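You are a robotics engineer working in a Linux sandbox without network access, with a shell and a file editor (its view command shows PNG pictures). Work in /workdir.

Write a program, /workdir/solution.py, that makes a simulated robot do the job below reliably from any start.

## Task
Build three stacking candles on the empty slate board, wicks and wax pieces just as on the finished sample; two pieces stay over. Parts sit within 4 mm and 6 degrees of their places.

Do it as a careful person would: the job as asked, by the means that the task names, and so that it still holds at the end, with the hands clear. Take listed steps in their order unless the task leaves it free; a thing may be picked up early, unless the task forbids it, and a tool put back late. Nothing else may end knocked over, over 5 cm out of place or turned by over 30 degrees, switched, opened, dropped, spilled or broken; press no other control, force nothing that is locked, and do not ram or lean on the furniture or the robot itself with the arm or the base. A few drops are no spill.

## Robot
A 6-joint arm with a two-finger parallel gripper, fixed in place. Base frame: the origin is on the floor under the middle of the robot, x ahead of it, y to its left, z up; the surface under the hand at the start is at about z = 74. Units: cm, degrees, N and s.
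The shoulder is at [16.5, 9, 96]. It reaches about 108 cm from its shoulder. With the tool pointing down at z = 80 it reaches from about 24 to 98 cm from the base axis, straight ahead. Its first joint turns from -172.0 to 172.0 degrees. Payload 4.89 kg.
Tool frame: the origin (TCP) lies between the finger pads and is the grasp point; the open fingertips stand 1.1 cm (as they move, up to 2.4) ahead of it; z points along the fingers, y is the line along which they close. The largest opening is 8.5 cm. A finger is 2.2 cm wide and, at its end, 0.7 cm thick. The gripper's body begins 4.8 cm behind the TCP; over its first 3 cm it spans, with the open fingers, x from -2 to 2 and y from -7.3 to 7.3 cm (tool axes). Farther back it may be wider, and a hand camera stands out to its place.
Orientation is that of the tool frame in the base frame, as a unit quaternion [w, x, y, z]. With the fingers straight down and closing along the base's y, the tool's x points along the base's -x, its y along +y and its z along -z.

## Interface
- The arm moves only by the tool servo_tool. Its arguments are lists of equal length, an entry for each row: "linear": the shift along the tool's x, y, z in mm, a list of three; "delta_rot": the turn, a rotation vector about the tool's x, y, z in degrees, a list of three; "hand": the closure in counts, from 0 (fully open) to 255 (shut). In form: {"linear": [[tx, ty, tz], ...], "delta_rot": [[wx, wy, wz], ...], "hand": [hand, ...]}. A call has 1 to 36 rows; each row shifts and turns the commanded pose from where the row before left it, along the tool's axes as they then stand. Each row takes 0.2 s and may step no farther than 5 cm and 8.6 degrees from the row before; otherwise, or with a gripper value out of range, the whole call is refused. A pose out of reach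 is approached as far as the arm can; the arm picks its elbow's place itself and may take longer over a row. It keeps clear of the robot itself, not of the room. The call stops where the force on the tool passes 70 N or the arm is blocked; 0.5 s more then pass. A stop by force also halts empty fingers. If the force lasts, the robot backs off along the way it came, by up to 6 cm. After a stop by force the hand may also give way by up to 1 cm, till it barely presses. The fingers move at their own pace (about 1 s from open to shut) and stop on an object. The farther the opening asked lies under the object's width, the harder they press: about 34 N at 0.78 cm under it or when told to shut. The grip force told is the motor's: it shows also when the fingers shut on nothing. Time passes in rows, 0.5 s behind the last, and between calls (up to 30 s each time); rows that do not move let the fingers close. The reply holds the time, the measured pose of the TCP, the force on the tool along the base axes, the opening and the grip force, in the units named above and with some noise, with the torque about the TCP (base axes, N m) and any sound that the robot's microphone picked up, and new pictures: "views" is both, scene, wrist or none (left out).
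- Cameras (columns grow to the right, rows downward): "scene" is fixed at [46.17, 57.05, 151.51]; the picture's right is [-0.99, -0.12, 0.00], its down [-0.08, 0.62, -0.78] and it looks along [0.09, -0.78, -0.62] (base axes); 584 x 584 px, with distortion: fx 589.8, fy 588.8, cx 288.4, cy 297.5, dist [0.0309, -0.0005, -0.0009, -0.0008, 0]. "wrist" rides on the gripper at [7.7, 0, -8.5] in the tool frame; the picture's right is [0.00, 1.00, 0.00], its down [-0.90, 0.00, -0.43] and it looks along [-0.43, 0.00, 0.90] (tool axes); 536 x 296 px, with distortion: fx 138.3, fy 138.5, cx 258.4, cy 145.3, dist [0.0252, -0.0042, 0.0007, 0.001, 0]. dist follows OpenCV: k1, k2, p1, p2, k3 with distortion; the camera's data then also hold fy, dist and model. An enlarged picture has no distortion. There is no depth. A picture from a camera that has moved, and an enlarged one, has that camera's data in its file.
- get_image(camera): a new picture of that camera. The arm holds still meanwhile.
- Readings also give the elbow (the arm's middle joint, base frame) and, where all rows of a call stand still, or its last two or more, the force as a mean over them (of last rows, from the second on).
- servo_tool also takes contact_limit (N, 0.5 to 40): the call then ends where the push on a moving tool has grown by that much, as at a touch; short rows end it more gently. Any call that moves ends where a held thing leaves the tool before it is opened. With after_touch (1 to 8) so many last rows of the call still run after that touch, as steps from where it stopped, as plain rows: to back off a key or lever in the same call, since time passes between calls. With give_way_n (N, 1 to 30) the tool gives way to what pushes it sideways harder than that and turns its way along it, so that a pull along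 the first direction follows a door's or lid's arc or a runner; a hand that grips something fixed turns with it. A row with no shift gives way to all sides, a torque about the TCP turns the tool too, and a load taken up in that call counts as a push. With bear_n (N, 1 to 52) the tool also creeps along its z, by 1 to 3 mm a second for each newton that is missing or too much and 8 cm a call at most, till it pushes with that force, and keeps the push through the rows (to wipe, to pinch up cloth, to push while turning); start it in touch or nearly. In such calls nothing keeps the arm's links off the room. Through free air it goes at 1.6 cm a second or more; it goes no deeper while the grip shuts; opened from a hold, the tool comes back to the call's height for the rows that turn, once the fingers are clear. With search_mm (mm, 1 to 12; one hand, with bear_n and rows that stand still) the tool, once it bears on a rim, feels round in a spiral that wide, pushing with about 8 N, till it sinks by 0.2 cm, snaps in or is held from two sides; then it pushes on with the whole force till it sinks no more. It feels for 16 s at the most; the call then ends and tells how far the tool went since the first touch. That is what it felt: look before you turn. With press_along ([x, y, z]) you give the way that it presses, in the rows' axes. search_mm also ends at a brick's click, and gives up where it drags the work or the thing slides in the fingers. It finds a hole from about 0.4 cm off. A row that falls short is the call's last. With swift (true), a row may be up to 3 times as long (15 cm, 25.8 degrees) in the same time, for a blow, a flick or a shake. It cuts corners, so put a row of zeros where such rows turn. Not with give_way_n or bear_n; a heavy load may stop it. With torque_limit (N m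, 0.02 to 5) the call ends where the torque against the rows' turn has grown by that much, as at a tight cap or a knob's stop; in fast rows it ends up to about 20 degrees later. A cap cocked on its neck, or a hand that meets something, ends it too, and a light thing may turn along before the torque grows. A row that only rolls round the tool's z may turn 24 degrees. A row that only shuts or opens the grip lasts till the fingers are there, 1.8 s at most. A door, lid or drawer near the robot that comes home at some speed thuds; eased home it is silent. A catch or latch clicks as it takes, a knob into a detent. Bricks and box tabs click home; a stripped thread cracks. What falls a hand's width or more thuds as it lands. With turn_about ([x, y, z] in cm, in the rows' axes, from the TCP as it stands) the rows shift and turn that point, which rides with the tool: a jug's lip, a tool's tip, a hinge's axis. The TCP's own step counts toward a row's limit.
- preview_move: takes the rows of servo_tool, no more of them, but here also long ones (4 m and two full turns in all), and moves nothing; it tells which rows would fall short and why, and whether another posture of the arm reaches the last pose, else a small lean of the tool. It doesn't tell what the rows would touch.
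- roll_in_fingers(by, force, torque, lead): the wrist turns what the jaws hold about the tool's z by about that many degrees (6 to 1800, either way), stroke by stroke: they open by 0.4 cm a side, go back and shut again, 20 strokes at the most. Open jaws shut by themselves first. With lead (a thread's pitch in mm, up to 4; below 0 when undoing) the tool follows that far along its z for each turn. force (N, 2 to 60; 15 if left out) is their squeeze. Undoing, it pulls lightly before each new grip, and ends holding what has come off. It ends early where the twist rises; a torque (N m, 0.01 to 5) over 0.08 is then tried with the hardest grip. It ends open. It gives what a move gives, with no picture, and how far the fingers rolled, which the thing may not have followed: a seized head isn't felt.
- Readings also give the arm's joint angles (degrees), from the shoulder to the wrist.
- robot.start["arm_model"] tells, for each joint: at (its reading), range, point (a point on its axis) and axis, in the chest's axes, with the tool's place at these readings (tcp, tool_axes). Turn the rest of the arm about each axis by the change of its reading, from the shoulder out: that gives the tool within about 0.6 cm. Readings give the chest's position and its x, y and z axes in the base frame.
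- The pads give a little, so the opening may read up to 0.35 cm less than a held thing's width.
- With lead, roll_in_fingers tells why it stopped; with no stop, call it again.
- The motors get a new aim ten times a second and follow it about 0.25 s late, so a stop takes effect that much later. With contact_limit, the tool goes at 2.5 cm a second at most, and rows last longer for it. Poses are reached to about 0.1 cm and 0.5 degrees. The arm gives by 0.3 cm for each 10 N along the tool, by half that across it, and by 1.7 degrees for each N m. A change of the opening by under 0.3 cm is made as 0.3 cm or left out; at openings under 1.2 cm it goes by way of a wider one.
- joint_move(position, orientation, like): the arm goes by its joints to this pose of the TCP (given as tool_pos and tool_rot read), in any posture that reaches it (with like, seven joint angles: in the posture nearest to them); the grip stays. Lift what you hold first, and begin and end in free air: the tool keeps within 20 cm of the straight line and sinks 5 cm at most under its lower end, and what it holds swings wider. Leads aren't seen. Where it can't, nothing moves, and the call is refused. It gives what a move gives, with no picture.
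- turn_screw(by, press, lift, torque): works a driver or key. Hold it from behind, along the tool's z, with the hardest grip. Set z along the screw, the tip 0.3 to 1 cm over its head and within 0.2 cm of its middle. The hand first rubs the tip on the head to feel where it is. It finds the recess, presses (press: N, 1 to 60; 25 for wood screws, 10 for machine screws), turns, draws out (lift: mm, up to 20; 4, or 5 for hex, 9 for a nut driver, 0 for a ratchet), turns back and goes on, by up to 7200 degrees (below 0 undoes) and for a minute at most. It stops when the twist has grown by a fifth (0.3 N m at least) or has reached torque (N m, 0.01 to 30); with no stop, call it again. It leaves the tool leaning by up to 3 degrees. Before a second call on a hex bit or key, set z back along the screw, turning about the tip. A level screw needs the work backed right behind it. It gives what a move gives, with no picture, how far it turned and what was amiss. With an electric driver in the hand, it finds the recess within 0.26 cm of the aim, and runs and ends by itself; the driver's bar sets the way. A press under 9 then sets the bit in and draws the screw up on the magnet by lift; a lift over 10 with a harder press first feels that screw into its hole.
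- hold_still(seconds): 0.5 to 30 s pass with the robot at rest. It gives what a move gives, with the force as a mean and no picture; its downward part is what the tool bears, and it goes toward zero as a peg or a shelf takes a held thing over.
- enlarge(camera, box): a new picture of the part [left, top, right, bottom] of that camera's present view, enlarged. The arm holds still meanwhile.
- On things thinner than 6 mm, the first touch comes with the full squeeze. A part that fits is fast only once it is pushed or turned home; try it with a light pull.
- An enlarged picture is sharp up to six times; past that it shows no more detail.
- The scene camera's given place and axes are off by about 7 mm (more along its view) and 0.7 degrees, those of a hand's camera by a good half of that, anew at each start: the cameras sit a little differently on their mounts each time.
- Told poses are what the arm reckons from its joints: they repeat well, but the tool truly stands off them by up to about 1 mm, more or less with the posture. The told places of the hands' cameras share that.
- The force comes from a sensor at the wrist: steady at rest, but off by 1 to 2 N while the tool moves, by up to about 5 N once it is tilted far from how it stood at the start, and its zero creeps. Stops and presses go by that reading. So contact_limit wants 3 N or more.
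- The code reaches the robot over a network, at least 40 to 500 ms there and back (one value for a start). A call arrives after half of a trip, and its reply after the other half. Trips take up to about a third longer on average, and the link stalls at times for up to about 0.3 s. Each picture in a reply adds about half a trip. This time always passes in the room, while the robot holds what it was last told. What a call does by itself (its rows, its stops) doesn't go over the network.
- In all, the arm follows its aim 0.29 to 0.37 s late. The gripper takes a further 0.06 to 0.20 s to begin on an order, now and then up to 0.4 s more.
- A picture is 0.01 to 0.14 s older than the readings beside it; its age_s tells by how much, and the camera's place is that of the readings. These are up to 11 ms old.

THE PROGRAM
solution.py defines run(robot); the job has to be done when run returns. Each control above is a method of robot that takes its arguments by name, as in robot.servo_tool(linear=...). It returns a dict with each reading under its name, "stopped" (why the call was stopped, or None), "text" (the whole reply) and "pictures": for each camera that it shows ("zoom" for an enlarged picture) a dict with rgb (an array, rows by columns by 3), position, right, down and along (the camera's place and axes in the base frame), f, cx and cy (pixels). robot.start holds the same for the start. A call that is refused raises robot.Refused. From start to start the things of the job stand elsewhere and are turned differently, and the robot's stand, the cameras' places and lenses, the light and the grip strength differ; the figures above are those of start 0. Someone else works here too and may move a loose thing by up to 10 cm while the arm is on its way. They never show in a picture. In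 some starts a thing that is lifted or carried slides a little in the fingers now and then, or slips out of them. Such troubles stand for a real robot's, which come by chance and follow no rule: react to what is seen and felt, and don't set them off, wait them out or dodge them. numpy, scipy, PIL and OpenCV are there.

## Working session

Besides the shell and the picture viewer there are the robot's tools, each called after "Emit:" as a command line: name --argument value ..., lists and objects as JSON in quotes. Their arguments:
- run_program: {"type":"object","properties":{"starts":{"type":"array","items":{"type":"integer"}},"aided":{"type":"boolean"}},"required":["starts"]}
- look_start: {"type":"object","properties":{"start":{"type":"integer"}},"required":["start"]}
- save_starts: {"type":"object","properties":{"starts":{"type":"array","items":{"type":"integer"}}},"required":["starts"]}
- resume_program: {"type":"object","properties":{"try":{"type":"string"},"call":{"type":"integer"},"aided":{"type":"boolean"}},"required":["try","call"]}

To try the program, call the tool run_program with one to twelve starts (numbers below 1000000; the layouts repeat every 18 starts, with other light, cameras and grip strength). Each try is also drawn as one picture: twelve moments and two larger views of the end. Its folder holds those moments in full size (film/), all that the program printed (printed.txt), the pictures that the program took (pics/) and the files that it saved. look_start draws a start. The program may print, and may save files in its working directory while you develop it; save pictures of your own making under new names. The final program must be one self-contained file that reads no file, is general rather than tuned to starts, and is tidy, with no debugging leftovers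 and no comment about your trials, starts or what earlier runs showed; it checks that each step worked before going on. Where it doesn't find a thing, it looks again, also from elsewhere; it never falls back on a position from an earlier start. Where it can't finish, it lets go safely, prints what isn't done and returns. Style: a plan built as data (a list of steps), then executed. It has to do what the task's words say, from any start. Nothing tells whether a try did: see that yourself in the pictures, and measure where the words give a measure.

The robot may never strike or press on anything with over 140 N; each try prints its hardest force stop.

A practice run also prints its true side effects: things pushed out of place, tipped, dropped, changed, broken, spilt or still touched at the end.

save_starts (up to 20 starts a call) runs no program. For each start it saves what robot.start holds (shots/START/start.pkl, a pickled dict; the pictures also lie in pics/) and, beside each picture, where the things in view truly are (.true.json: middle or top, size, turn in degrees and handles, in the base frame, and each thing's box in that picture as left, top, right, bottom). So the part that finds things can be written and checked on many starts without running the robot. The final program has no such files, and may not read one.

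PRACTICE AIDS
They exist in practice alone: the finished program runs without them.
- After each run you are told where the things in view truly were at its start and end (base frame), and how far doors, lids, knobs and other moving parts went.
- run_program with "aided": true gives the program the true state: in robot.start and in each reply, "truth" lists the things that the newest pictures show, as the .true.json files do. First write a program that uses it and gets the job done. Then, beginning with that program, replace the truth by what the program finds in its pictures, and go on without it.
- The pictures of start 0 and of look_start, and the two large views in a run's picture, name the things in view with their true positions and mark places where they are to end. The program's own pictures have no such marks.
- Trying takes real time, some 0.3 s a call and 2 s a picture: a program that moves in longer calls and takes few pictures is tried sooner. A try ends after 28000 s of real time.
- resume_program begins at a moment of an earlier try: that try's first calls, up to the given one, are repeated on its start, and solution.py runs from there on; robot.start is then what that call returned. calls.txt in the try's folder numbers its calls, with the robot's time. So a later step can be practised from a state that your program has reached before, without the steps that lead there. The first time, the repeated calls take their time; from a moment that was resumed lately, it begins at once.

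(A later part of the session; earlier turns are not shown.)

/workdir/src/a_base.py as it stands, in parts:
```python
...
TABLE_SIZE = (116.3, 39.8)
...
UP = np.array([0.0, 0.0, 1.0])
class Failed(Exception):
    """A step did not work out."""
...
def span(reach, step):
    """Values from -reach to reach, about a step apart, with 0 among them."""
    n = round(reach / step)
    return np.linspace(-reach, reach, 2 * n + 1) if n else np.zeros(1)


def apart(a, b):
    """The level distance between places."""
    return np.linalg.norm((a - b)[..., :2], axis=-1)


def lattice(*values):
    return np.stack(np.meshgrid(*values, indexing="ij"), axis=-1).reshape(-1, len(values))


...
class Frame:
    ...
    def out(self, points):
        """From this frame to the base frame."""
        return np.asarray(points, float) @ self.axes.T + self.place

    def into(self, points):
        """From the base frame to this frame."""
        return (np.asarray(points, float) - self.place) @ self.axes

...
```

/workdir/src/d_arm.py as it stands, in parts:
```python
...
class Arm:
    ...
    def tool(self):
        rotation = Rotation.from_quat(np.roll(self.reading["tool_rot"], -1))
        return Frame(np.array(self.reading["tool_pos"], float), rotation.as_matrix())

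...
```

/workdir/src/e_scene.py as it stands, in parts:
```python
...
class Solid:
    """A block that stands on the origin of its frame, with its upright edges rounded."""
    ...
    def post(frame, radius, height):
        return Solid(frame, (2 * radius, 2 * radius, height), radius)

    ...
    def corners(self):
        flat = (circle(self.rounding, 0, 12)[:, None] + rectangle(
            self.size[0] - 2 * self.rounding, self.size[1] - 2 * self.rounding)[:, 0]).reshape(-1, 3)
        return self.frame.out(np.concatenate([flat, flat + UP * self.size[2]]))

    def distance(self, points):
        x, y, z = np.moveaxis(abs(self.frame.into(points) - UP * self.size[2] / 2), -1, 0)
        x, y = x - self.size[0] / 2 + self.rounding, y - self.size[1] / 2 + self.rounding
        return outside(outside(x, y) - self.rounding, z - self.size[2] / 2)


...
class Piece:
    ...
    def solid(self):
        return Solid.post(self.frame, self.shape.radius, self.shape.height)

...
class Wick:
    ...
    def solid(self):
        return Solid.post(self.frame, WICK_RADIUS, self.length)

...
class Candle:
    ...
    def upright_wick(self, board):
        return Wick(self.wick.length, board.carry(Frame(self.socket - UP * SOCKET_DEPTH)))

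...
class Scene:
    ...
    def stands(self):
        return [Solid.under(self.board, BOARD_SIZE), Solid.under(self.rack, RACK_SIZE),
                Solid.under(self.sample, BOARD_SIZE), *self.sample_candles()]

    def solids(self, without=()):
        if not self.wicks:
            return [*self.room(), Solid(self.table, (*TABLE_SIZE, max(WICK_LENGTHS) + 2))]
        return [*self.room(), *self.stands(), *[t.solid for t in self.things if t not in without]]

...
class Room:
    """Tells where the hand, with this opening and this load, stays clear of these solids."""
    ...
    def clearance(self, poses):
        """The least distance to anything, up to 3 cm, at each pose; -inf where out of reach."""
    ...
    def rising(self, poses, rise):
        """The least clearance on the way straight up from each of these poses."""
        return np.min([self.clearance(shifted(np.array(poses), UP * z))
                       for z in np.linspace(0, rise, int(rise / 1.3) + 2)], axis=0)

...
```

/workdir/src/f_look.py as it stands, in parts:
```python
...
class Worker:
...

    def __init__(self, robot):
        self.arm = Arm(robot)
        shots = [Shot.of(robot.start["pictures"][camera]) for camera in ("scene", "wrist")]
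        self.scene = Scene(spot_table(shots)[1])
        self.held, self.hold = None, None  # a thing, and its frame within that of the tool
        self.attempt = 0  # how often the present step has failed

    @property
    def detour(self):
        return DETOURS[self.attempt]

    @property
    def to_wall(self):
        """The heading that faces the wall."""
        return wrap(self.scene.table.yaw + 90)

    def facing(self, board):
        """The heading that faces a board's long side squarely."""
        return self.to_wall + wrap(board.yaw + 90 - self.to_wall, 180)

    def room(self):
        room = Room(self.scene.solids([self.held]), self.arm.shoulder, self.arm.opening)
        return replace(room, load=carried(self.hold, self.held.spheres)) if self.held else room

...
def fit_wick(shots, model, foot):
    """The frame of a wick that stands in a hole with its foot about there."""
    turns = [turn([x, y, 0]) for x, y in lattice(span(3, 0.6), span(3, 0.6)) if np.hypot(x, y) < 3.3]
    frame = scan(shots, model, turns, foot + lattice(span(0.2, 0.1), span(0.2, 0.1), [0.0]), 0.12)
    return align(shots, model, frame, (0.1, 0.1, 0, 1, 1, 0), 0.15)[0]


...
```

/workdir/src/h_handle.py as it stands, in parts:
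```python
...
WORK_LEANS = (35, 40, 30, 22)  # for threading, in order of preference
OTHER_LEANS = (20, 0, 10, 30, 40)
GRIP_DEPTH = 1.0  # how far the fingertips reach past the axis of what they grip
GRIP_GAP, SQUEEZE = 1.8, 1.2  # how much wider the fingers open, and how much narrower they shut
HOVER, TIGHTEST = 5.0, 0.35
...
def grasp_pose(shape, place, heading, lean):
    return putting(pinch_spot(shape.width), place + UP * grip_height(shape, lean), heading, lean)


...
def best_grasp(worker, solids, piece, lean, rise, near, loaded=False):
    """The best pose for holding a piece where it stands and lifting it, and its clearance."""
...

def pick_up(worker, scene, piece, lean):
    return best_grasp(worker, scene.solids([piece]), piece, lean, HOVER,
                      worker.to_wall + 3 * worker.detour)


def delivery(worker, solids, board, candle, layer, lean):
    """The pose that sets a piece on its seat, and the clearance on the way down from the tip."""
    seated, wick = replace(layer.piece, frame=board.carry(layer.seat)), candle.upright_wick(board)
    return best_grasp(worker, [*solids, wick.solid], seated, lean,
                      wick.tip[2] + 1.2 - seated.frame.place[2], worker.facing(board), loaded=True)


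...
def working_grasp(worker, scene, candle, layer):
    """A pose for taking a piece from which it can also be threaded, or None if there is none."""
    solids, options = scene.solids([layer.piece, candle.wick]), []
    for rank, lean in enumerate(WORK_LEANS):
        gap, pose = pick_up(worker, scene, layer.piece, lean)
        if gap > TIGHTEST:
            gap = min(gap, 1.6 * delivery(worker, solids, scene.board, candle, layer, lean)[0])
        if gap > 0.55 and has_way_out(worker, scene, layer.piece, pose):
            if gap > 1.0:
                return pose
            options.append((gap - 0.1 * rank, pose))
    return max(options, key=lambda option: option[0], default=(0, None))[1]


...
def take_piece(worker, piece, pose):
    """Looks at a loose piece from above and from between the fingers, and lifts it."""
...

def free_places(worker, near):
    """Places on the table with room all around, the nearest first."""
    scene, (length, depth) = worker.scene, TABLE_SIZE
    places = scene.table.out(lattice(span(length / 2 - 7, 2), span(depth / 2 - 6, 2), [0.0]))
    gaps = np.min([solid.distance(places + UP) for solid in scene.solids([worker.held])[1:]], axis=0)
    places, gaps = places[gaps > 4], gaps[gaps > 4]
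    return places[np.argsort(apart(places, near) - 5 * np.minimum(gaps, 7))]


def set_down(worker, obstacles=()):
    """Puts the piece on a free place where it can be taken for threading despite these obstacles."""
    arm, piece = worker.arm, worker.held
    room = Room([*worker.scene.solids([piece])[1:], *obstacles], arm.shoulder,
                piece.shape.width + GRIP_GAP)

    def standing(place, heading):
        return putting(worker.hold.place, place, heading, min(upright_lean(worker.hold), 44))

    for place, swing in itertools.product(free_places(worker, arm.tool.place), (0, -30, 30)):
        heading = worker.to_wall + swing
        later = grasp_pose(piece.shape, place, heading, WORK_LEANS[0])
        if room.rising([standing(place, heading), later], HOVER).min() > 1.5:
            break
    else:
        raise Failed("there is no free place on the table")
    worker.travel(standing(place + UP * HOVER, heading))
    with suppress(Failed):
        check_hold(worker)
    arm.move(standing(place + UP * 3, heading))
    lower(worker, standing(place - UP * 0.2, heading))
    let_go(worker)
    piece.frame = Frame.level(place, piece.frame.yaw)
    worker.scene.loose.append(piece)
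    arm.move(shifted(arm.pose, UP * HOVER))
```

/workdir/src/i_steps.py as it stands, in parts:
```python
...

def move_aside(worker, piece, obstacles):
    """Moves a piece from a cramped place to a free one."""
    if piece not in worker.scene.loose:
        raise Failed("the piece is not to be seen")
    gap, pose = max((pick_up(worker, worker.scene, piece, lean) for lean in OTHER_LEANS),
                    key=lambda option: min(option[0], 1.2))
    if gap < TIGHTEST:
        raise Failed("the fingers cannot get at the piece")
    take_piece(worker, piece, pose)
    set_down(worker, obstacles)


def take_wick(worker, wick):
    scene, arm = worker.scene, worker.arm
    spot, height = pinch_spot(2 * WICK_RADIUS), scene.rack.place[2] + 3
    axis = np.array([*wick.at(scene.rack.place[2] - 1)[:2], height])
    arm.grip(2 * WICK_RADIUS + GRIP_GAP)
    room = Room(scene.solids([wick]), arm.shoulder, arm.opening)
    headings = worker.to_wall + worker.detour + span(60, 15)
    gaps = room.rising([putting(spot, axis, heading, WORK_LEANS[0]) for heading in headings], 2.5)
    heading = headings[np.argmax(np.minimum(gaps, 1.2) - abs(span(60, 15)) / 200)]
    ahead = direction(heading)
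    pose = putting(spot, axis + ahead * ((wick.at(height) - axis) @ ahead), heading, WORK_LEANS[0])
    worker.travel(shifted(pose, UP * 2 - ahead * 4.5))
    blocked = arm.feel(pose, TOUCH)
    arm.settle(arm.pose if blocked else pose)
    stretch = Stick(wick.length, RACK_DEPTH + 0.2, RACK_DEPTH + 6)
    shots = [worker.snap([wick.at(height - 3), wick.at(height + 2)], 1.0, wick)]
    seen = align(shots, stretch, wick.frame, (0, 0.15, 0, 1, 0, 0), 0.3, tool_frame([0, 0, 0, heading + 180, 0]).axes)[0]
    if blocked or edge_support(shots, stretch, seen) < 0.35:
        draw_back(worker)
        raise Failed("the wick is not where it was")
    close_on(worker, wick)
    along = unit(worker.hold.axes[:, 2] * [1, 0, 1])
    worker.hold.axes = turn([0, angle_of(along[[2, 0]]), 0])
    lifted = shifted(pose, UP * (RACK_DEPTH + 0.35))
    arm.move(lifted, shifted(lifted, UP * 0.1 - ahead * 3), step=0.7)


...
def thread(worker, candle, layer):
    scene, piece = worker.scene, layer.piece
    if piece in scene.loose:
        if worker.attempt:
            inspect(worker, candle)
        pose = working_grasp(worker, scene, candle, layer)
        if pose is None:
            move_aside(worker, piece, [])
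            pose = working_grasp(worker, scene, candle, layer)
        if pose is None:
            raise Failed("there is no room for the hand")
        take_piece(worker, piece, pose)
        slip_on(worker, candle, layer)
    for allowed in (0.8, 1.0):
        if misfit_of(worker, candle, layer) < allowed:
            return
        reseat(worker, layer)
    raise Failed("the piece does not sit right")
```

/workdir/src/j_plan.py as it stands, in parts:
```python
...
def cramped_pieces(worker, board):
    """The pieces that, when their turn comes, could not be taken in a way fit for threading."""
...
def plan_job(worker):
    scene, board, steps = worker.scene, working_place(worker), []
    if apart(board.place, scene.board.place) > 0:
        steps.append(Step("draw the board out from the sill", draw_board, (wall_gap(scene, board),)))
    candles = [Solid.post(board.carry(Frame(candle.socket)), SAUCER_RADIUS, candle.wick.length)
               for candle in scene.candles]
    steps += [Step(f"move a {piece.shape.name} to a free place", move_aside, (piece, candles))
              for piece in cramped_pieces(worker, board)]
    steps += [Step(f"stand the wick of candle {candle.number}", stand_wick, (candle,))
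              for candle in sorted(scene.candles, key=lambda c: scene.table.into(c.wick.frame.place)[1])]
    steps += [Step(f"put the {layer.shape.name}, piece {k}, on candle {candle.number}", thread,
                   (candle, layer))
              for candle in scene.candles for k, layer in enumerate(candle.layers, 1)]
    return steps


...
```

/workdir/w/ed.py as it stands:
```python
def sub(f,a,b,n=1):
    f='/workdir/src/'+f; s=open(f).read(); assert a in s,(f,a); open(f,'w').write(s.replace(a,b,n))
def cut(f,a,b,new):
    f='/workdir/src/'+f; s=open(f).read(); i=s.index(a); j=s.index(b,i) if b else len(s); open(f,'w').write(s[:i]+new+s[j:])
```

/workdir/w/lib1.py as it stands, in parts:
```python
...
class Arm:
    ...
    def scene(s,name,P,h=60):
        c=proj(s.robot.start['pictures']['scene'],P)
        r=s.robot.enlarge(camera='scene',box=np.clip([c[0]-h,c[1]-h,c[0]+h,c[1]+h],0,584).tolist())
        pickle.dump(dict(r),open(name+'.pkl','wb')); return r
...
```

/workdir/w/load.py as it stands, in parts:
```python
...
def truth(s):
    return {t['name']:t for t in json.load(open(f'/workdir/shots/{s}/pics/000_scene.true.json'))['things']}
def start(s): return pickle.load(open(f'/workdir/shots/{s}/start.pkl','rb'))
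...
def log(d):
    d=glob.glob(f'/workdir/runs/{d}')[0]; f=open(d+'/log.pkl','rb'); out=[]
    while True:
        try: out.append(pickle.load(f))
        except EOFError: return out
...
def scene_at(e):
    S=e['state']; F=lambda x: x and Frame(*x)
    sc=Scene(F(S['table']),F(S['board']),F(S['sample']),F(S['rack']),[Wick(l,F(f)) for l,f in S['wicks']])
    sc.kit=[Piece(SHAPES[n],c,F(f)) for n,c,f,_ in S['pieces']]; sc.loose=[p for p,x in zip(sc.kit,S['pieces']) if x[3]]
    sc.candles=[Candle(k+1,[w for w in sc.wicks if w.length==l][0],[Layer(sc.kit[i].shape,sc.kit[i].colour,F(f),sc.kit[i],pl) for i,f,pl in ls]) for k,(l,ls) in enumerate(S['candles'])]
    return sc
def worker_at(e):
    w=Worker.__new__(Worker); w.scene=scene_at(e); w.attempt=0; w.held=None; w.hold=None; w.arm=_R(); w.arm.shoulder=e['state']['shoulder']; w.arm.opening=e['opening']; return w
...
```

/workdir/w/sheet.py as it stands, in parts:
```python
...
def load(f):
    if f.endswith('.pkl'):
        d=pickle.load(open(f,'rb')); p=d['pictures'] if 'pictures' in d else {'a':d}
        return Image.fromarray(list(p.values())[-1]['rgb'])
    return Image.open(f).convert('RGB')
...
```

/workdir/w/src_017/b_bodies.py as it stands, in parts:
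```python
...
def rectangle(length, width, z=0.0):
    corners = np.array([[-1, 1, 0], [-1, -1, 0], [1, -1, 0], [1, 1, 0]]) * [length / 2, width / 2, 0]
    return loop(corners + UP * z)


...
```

```bash
cd /workdir && cat > w/t8.py <<'E'
exec(open('/workdir/w/load.py').read())
L=log('018_start7'); e=[e for e in L if e['state']['candles']][0]; w=worker_at(e); sc=w.scene
print(e['tag'],len(sc.loose),len(sc.kit))
for p in sc.kit:
  if p.shape.name=='cube':
    print(p.shape.name,p.frame.place,sc.table.into(p.frame.place),p.frame.yaw,p in sc.loose)
    for lean in (-30,-20,-10,0,10,20,30,40,45): print('  ',lean,pick_up(w,sc,p,lean))
E
python w/t8.py; grep -v "^    " runs/018_start7/notes.txt | cut -c1-150 | head -20; python - <<'E'
exec(open('/workdir/w/load.py').read())
for d,ns in (('018_start8',(160,162,175,176)),('018_start9',(138,140,155,156))):
    L=log(d)
    for n in ns:
        e=L[n]; sc=scene_at(e); print(d,n,e['by'][:2],[ (c.wick.tip-c.upright_wick(sc.board).tip)[:2] for c in sc.candles],[(t['name'][:4],t['centre'],t['tilt']) for t in e['truth'] if 'wick' in t['name'] and 'sample' not in t['name'] and 'centre' in t][:3])
E
```

```text
move a disc to a free place 16 16
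cube [ 82.92 -21.03  74.  ] [-35.38  13.01   0.  ] -44.465896775408275 True
   -30 (np.float64(0.3368774540821571), array([ 82.91, -20.39,  76.81,  90.53, -30.  ]))
   -20 (np.float64(-1.9613666265197303), array([ 82.91, -20.59,  76.9 ,  90.53, -20.  ]))
   -10 (np.float64(-4.934049554668036), array([ 82.92, -20.81,  76.96,  90.53, -10.  ]))
   0 (np.float64(-3.912878643069594), array([ 82.92, -21.03,  76.98, -89.47,   0.  ]))
   10 (np.float64(-4.934049554668036), array([ 82.92, -20.81,  76.96, -89.47,  10.  ]))
   20 (np.float64(-1.9613666265197303), array([ 82.91, -20.59,  76.9 , -89.47,  20.  ]))
   30 (np.float64(0.3368774540821571), array([ 82.91, -20.39,  76.81, -89.47,  30.  ]))
   40 (np.float64(-0.02860614091987923), array([ 82.91, -20.2 ,  76.7 , -89.47,  40.  ]))
   45 (np.float64(-0.26636209647160947), array([ 82.91, -20.12,  76.64, -89.47,  45.  ]))
cube [74.27  7.65 74.  ] [-49.55 -13.38   0.  ] -6.6842534349151945 True
   -30 (np.float64(3.0), array([ 74.66,   7.15,  76.81, -51.68, -30.  ]))
   -20 (np.float64(3.0), array([ 74.54,   7.31,  76.9 , -51.68, -20.  ]))
   -10 (np.float64(3.0), array([ 74.41,   7.48,  76.96, -51.68, -10.  ]))
   0 (np.float64(3.0), array([ 74.27,   7.65,  76.98, -51.68,   0.  ]))
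   10 (np.float64(3.0), array([ 74.13,   7.83,  76.96, -51.68,  10.  ]))
   20 (np.float64(3.0), array([ 74.  ,   8.  ,  76.9 , -51.68,  20.  ]))
   30 (np.float64(3.0), array([ 73.87,   8.15,  76.81, -51.68,  30.  ]))
   40 (np.float64(3.0), array([ 73.76,   8.3 ,  76.7 , -51.68,  40.  ]))
   45 (np.float64(3.0), array([ 73.71,   8.36,  76.64, -51.68,  45.  ]))
cube [81.31 -0.72 74.  ] [-48.61  -2.48   0.  ] -45.27367675905277 True
   -30 (np.float64(3.0), array([ 81.32,  -0.08,  76.81,  89.73, -30.  ]))
   -20 (np.float64(1.2440039160370278), array([ 81.31,  -1.16,  76.9 , -90.27, -20.  ]))
   -10 (np.float64(3.0), array([ 81.54,  -0.72,  76.96,  -0.27, -10.  ]))
   0 (np.float64(3.0), array([81.31, -0.72, 76.98, -0.27,  0.  ]))
   10 (np.float64(3.0), array([81.09, -0.72, 76.96, -0.27, 10.  ]))
   20 (np.float64(3.0), array([80.88, -0.72, 76.9 , -0.27, 20.  ]))
   30 (np.float64(2.67682848747296), array([80.67, -0.72, 76.81, -0.27, 30.  ]))
   40 (np.float64(1.9920270273961749), array([80.49, -0.72, 76.7 , -0.27, 40.  ]))
   45 (np.float64(1.6655307841940323), array([80.41, -0.72, 76.64, -0.27, 45.  ]))
#0 t=0 find the boards and the rack 
#25 t=46 find the wicks 
#35 t=57 find the wax pieces 
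#83 t=112 read the sample 
#121 t=212 move a disc to a free place 
  #134 ['follow', 'feel', 'lower', 'f'] STOP stopped in row 8: the force on the tool changed by as much as was asked; the commanded pose now lies on t
#136 t=252 move a cube to a free place 
  FAILED the fingers cannot get at the piece ['move_aside']
#161 t=294 move a cube to a free place (attempt 1)
  FAILED the fingers cannot get at the piece ['move_aside']
#184 t=339 move a cube to a free place (attempt 2)
  FAILED the fingers cannot get at the piece ['move_aside']
#196 t=361 move a cube to a free place (attempt 3)
  FAILED the fingers cannot get at the piece ['move_aside']
#215 t=401 move a cube to a free place (attempt 4)
  FAILED the fingers cannot get at the piece ['move_aside']
#238 t=440 move a cube to a free place (attempt 5)
  FAILED the fingers cannot get at the piece ['move_aside']
018_start8 160 ['snap', 'take_piece'] [array([ 0.04, -0.03]), array([ 0.06, -0.11]), array([-0.61, -0.67])] [('shor', [68.2, -48.9, 82.0], 1), ('long', [61.8, -56.0, 84.8], 0), ('medi', [55.2, -63.5, 83.2], 4)]
018_start8 162 ['snap', 'check_hold'] [array([ 0.04, -0.03]), array([ 0.06, -0.11]), array([-0.61, -0.67])] [('shor', [68.2, -48.9, 82.0], 1), ('long', [61.8, -56.0, 84.8], 0), ('medi', [55.2, -63.5, 83.2], 4)]
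018_start8 175 ['snap', 'take_piece'] [array([ 0.04, -0.03]), array([ 0.06, -0.11]), array([-0.5 , -0.95])] [('shor', [68.2, -48.9, 82.0], 1), ('long', [61.8, -56.0, 84.8], 0), ('medi', [55.2, -63.5, 83.2], 4)]
018_start8 176 ['snap', 'take_piece'] [array([ 0.04, -0.03]), array([ 0.06, -0.11]), array([-0.5 , -0.95])] [('shor', [68.2, -48.9, 82.0], 1), ('long', [61.8, -56.0, 84.8], 0), ('medi', [55.2, -63.5, 83.2], 4)]
018_start9 138 ['snap', 'take_piece'] [array([-0.09, -0.12]), array([-0.47,  0.52]), array([-0.1 , -0.02])] [('shor', [49.2, -56.2, 82.0], 1), ('long', [56.2, -50.0, 84.8], 4), ('medi', [64.1, -44.3, 83.2], 0)]
018_start9 140 ['snap', 'check_hold'] [array([-0.09, -0.12]), array([-0.47,  0.52]), array([-0.1 , -0.02])] [('shor', [49.2, -56.2, 82.0], 1), ('long', [56.2, -50.0, 84.8], 4), ('medi', [64.1, -44.3, 83.2], 0)]
018_start9 155 ['snap', 'take_piece'] [array([-0.09, -0.12]), array([-0.97,  0.64]), array([-0.1 , -0.02])] [('shor', [49.2, -56.2, 82.0], 1), ('long', [56.2, -50.0, 84.8], 4), ('medi', [64.1, -44.3, 83.2], 0)]
018_start9 156 ['snap', 'take_piece'] [array([-0.09, -0.12]), array([-0.97,  0.64]), array([-0.1 , -0.02])] [('shor', [49.2, -56.2, 82.0], 1), ('long', [56.2, -50.0, 84.8], 4), ('medi', [64.1, -44.3, 83.2], 0)]
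```

```bash
cd /workdir && python - <<'E'
exec(open('/workdir/w/load.py').read())
T=truth(7); print([(k,{a:b for a,b in v.items() if a not in('box','name')}) for k,v in T.items() if 'wax' not in k][:12])
print(len(T)); S=start(7); print(S['chest position'],S['arm_model']['point'][0],S['tool_pos'])
E
ls w; ls shots
```

```text
[('slate candle board', {'centre': [49.7, -37.0, 75.2], 'size': [29.0, 10.4, 2.4], 'yaw': -135.0, 'tilt': 0, 'foot_top_z': [74.0, 76.4]}), ('short wooden wick', {'centre': [67.3, -26.0, 81.9], 'size': [0.6, 0.6, 14.1], 'yaw': -133.0, 'tilt': 2, 'foot_top_z': [74.8, 88.9]}), ('long wooden wick', {'centre': [71.1, -28.8, 84.7], 'size': [0.6, 0.6, 19.9], 'yaw': -133.0, 'tilt': 2, 'foot_top_z': [74.8, 94.7]}), ('medium wooden wick', {'centre': [63.7, -22.6, 83.2], 'size': [0.6, 0.6, 16.7], 'yaw': -133.0, 'tilt': 2, 'foot_top_z': [74.8, 91.5]})]
16
[-0.0, 0.01, 96.01] [6.0, 0.0, 0.0] [13.48, -51.49, 102.73]
a.png
b.png
build.sh
cal.py
cams.py
d1.py
dims.py
dims2.py
drums.pkl
e1.py
e2.py
e3.py
e4.py
ed.py
geo.py
ident.py
lib0.py
lib1.py
load.py
rec.py
sheet.py
sheet0.png
sheet1.png
sheet2.png
src_017
t.py
t1.py
t2.py
t3.py
t4.py
t5.py
t6.py
t7.py
t8.py
views10.pkl
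x.py
0
1
10
1027
11
1128
118
12
1229
13
1330
14
1431
15
1532
16
1633
17
1734
1835
1936
2
2037
219
3
320
4
421
5
522
6
623
7
724
8
825
9
926
```

```bash
cd /workdir && cat > w/t9.py <<'E'
exec(open('/workdir/w/load.py').read())
L=log('018_start7'); e=[e for e in L if e['state']['candles']][0]; w=worker_at(e); sc=w.scene
p=[p for p in sc.kit if p.shape.name=='cube'][0]
sol=sc.solids([p]); names=['table','wall','window','sill','end','board','rack','sample','c1','c2','c3']+[getattr(t,'length',None) or t.shape.name for t in sc.things if t is not p]
for h in (-89.47,0.53):
  for lean in (20,25,30,33,36,40,45):
    pose=grasp_pose(p.shape,p.frame.place,h,lean)
    print(h,lean,[(n,round(float(g0),2),round(float(g),2)) for n,s in zip(names[1:],sol[1:]) for r in [Room([s],w.arm.shoulder,p.shape.width+GRIP_GAP)] for g,g0 in [(r.rising([pose],5)[0],r.clearance(pose)[0])] if g<1.2])
E
python w/t9.py; python - <<'E'
exec(open('/workdir/w/load.py').read())
im=np.full((3*200,3*520,3),255,'u1')
for k,d in enumerate(['017_start0','017_start1','017_start2','017_start3','017_start4','017_start5','018_start6','018_start7','018_start8']):
    e=[e for e in log(d) if e['state']['candles']][0]; sc=scene_at(e); o=np.array([k%3*520+260,k//3*200+100])
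    P=lambda x: np.int32(o+sc.table.into(x)[...,:2]*[4.2,-4.2])
    cv2.polylines(im,[P(sc.table.out(rectangle(*TABLE_SIZE)[:,0]))],True,(0,0,0))
    for s in sc.stands()[:3]: cv2.polylines(im,[cv2.convexHull(P(s.corners()))],True,(0,0,200))
    used=[l.piece for c in sc.candles for l in c.layers]
    for p in sc.kit: cv2.polylines(im,[cv2.convexHull(P(p.points))],True,(0,128,0) if p in used else (255,0,0))
    print(d,sc.table.into(e['state']['shoulder']),sc.table.yaw,'minsep %.1f'%min(apart(a.middle,b.middle) for a in sc.kit for b in sc.kit if a is not b),'stand %.1f'%min(s.distance(p.frame.place+UP) for s in sc.stands()[:3] for p in sc.kit),np.array([sc.table.into(p.middle)[:2] for p in sc.kit]).min(0),np.array([sc.table.into(p.middle)[:2] for p in sc.kit]).max(0))
cv2.imwrite('/workdir/w/a.png',im[...,::-1])
E
```

```text
-89.47 20 [('sill', -1.9, -1.96), ('ball', 0.83, 0.83)]
-89.47 25 [('sill', -0.43, -0.83), ('ball', 0.65, 0.65)]
-89.47 30 [('sill', 0.98, 0.34), ('ball', 0.43, 0.43)]
-89.47 33 [('sill', 1.81, 1.05), ('ball', 0.29, 0.29)]
-89.47 36 [('ball', 0.15, 0.15)]
-89.47 40 [('ball', -0.03, -0.03)]
-89.47 45 [('ball', -0.27, -0.27)]
0.53 20 [('sill', -2.01, -2.04), (16.7, -0.35, -0.35)]
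0.53 25 [('sill', -0.57, -0.92), (16.7, -1.38, -1.38), ('ball', 1.11, 1.11)]
0.53 30 [('sill', 0.81, 0.23), (16.7, -1.45, -1.45), ('ball', 0.74, 0.74)]
0.53 33 [('sill', 1.64, 0.94), (16.7, -0.97, -0.97), ('ball', 0.53, 0.53)]
0.53 36 [(16.7, -1.67, -1.67), ('ball', 0.33, 0.33)]
0.53 40 [(16.7, -2.2, -2.2), ('ball', 0.09, 0.09)]
0.53 45 [('rack', 0.71, 0.71), (16.7, -3.03, -3.03), (14.1, 1.11, 1.11), ('ball', -0.33, -0.33)]
017_start0 [  4.71 -56.3   21.99] -134.9985595498301 minsep 6.4 stand 4.0 [-45.86 -14.3 ] [35.74 13.39]
017_start1 [ -0.47 -76.12  22.  ] -134.98195904069686 minsep 7.8 stand 4.9 [-46.87 -17.58] [47.09 13.43]
017_start2 [ -0.15 -60.92  22.  ] -135.0409130162571 minsep 7.4 stand 5.3 [-45.89 -17.33] [39.9  12.85]
017_start3 [  4.18 -61.34  22.  ] -134.95326650828503 minsep 7.2 stand 5.6 [-49.18 -14.04] [45.54 13.43]
017_start4 [ 13.73 -65.64  22.  ] -134.97528755974676 minsep 7.1 stand 4.2 [-50.71 -15.05] [38.43 14.15]
017_start5 [ -5.22 -71.08  22.  ] -135.0115508926242 minsep 8.0 stand 5.9 [-42.71 -15.35] [43.74 14.5 ]
018_start6 [  5.15 -61.27  21.99] -135.01623071748796 minsep 8.0 stand 5.4 [-48.91 -16.67] [39.66 14.04]
018_start7 [  4.12 -56.26  22.01] -134.98767934869258 minsep 6.6 stand 4.7 [-49.55 -15.7 ] [45.42 13.01]
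018_start8 [ -1.21 -75.83  22.  ] -134.93630203371345 minsep 7.7 stand 5.1 [-42.32 -16.22] [40.8  14.67]
```

View /workdir/w/a.png

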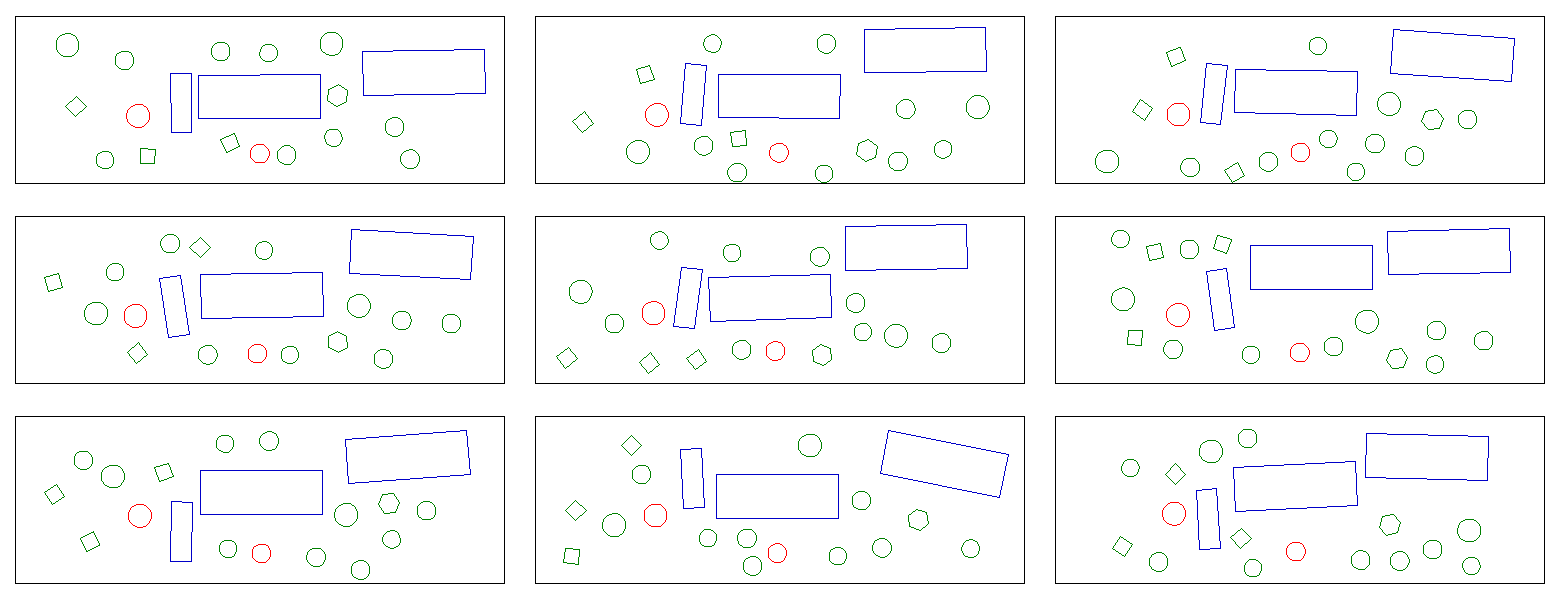

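```bash
cd /workdir && python - <<'E'
exec(open('w/ed.py').read())
sub('f_look.py','lattice(span(3, 0.6), span(3, 0.6)) if np.hypot(x, y) < 3.3]','lattice(span(4.8, 0.6), span(4.8, 0.6)) if np.hypot(x, y) < 5]')
sub('i_steps.py','        if worker.attempt:\n            inspect','        if worker.attempt or not candle.pieces:\n            inspect')
sub('h_handle.py','OTHER_LEANS = (20, 0, 10, 30, 40)','OTHER_LEANS = (20, 0, 10, 30, 35, 40)')
sub('h_handle.py','''def delivery(''','''def any_grasp(worker, piece, ignoring=()):
    """The best pose for just lifting a piece, were these things not there, and its clearance."""
    return max((pick_up(worker, worker.scene.solids([piece, *ignoring]), piece, lean)
                for lean in OTHER_LEANS), key=lambda option: min(option[0], 1.2))


def delivery(''')
cut('h_handle.py','def pick_up(','def any_grasp','''def pick_up(worker, solids, piece, lean):
    return best_grasp(worker, solids, piece, lean, HOVER, worker.to_wall + 3 * worker.detour)


''')
sub('h_handle.py','pick_up(worker, scene, layer.piece, lean)','pick_up(worker, scene.solids([layer.piece]), layer.piece, lean)')
cut('i_steps.py','def move_aside(','def take_wick','''def move_aside(worker, piece, obstacles, patience=2):
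    """Moves a piece from a cramped place to a free one, after the pieces that are in the way."""
    if piece not in worker.scene.loose:
        raise Failed("the piece is not to be seen")
    gap, pose = any_grasp(worker, piece)
    if gap < 0.6 and patience:
        others = [other for other in worker.scene.needed if other is not piece]
        pose = any_grasp(worker, piece, others)[1]
        for other in others:
            room = Room([other.solid], worker.arm.shoulder, piece.shape.width + GRIP_GAP)
            if room.rising([pose], HOVER)[0] < 0.8:
                move_aside(worker, other, [*obstacles, Solid.post(piece.frame, 10, 1)], patience - 1)
        gap, pose = any_grasp(worker, piece)
    if gap < TIGHTEST:
        raise Failed("the fingers cannot get at the piece")
    take_piece(worker, piece, pose)
    set_down(worker, obstacles)


''')
sub('e_scene.py','''    def room(self):''','''    @property
    def needed(self):
        """The loose pieces that belong on a candle."""
        return [layer.piece for candle in self.candles for layer in candle.layers
                if layer.piece in self.loose]

    def room(self):''')
cut('h_handle.py','def free_places(','def set_down','''def free_places(table, solids, near):
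    """Places on the table with room all around, the nearest first."""
    places = table.out(lattice(*[span(size / 2 - 6, 2) for size in TABLE_SIZE], [0.0]))
    gaps = np.min([solid.distance(places + UP) for solid in solids], axis=0)
    places, gaps = places[gaps > 4], gaps[gaps > 4]
    return places[np.argsort(apart(places, near) - 5 * np.minimum(gaps, 7))]


''')
sub('h_handle.py','''    for place, swing in itertools.product(free_places(worker, arm.tool.place), (0, -30, 30)):''','''    places = free_places(worker.scene.table, room.solids, arm.tool.place)
    for place, swing in itertools.product(places, (0, -30, 30)):''')
sub('j_plan.py','''              for piece in cramped_pieces(worker, board)]''','''              for piece in cramped_pieces(worker, board)
              if any_grasp(worker, piece, scene.needed)[0] > TIGHTEST]''')
E
w/build.sh w/rec.py
```

```text
1996 solution.py
```

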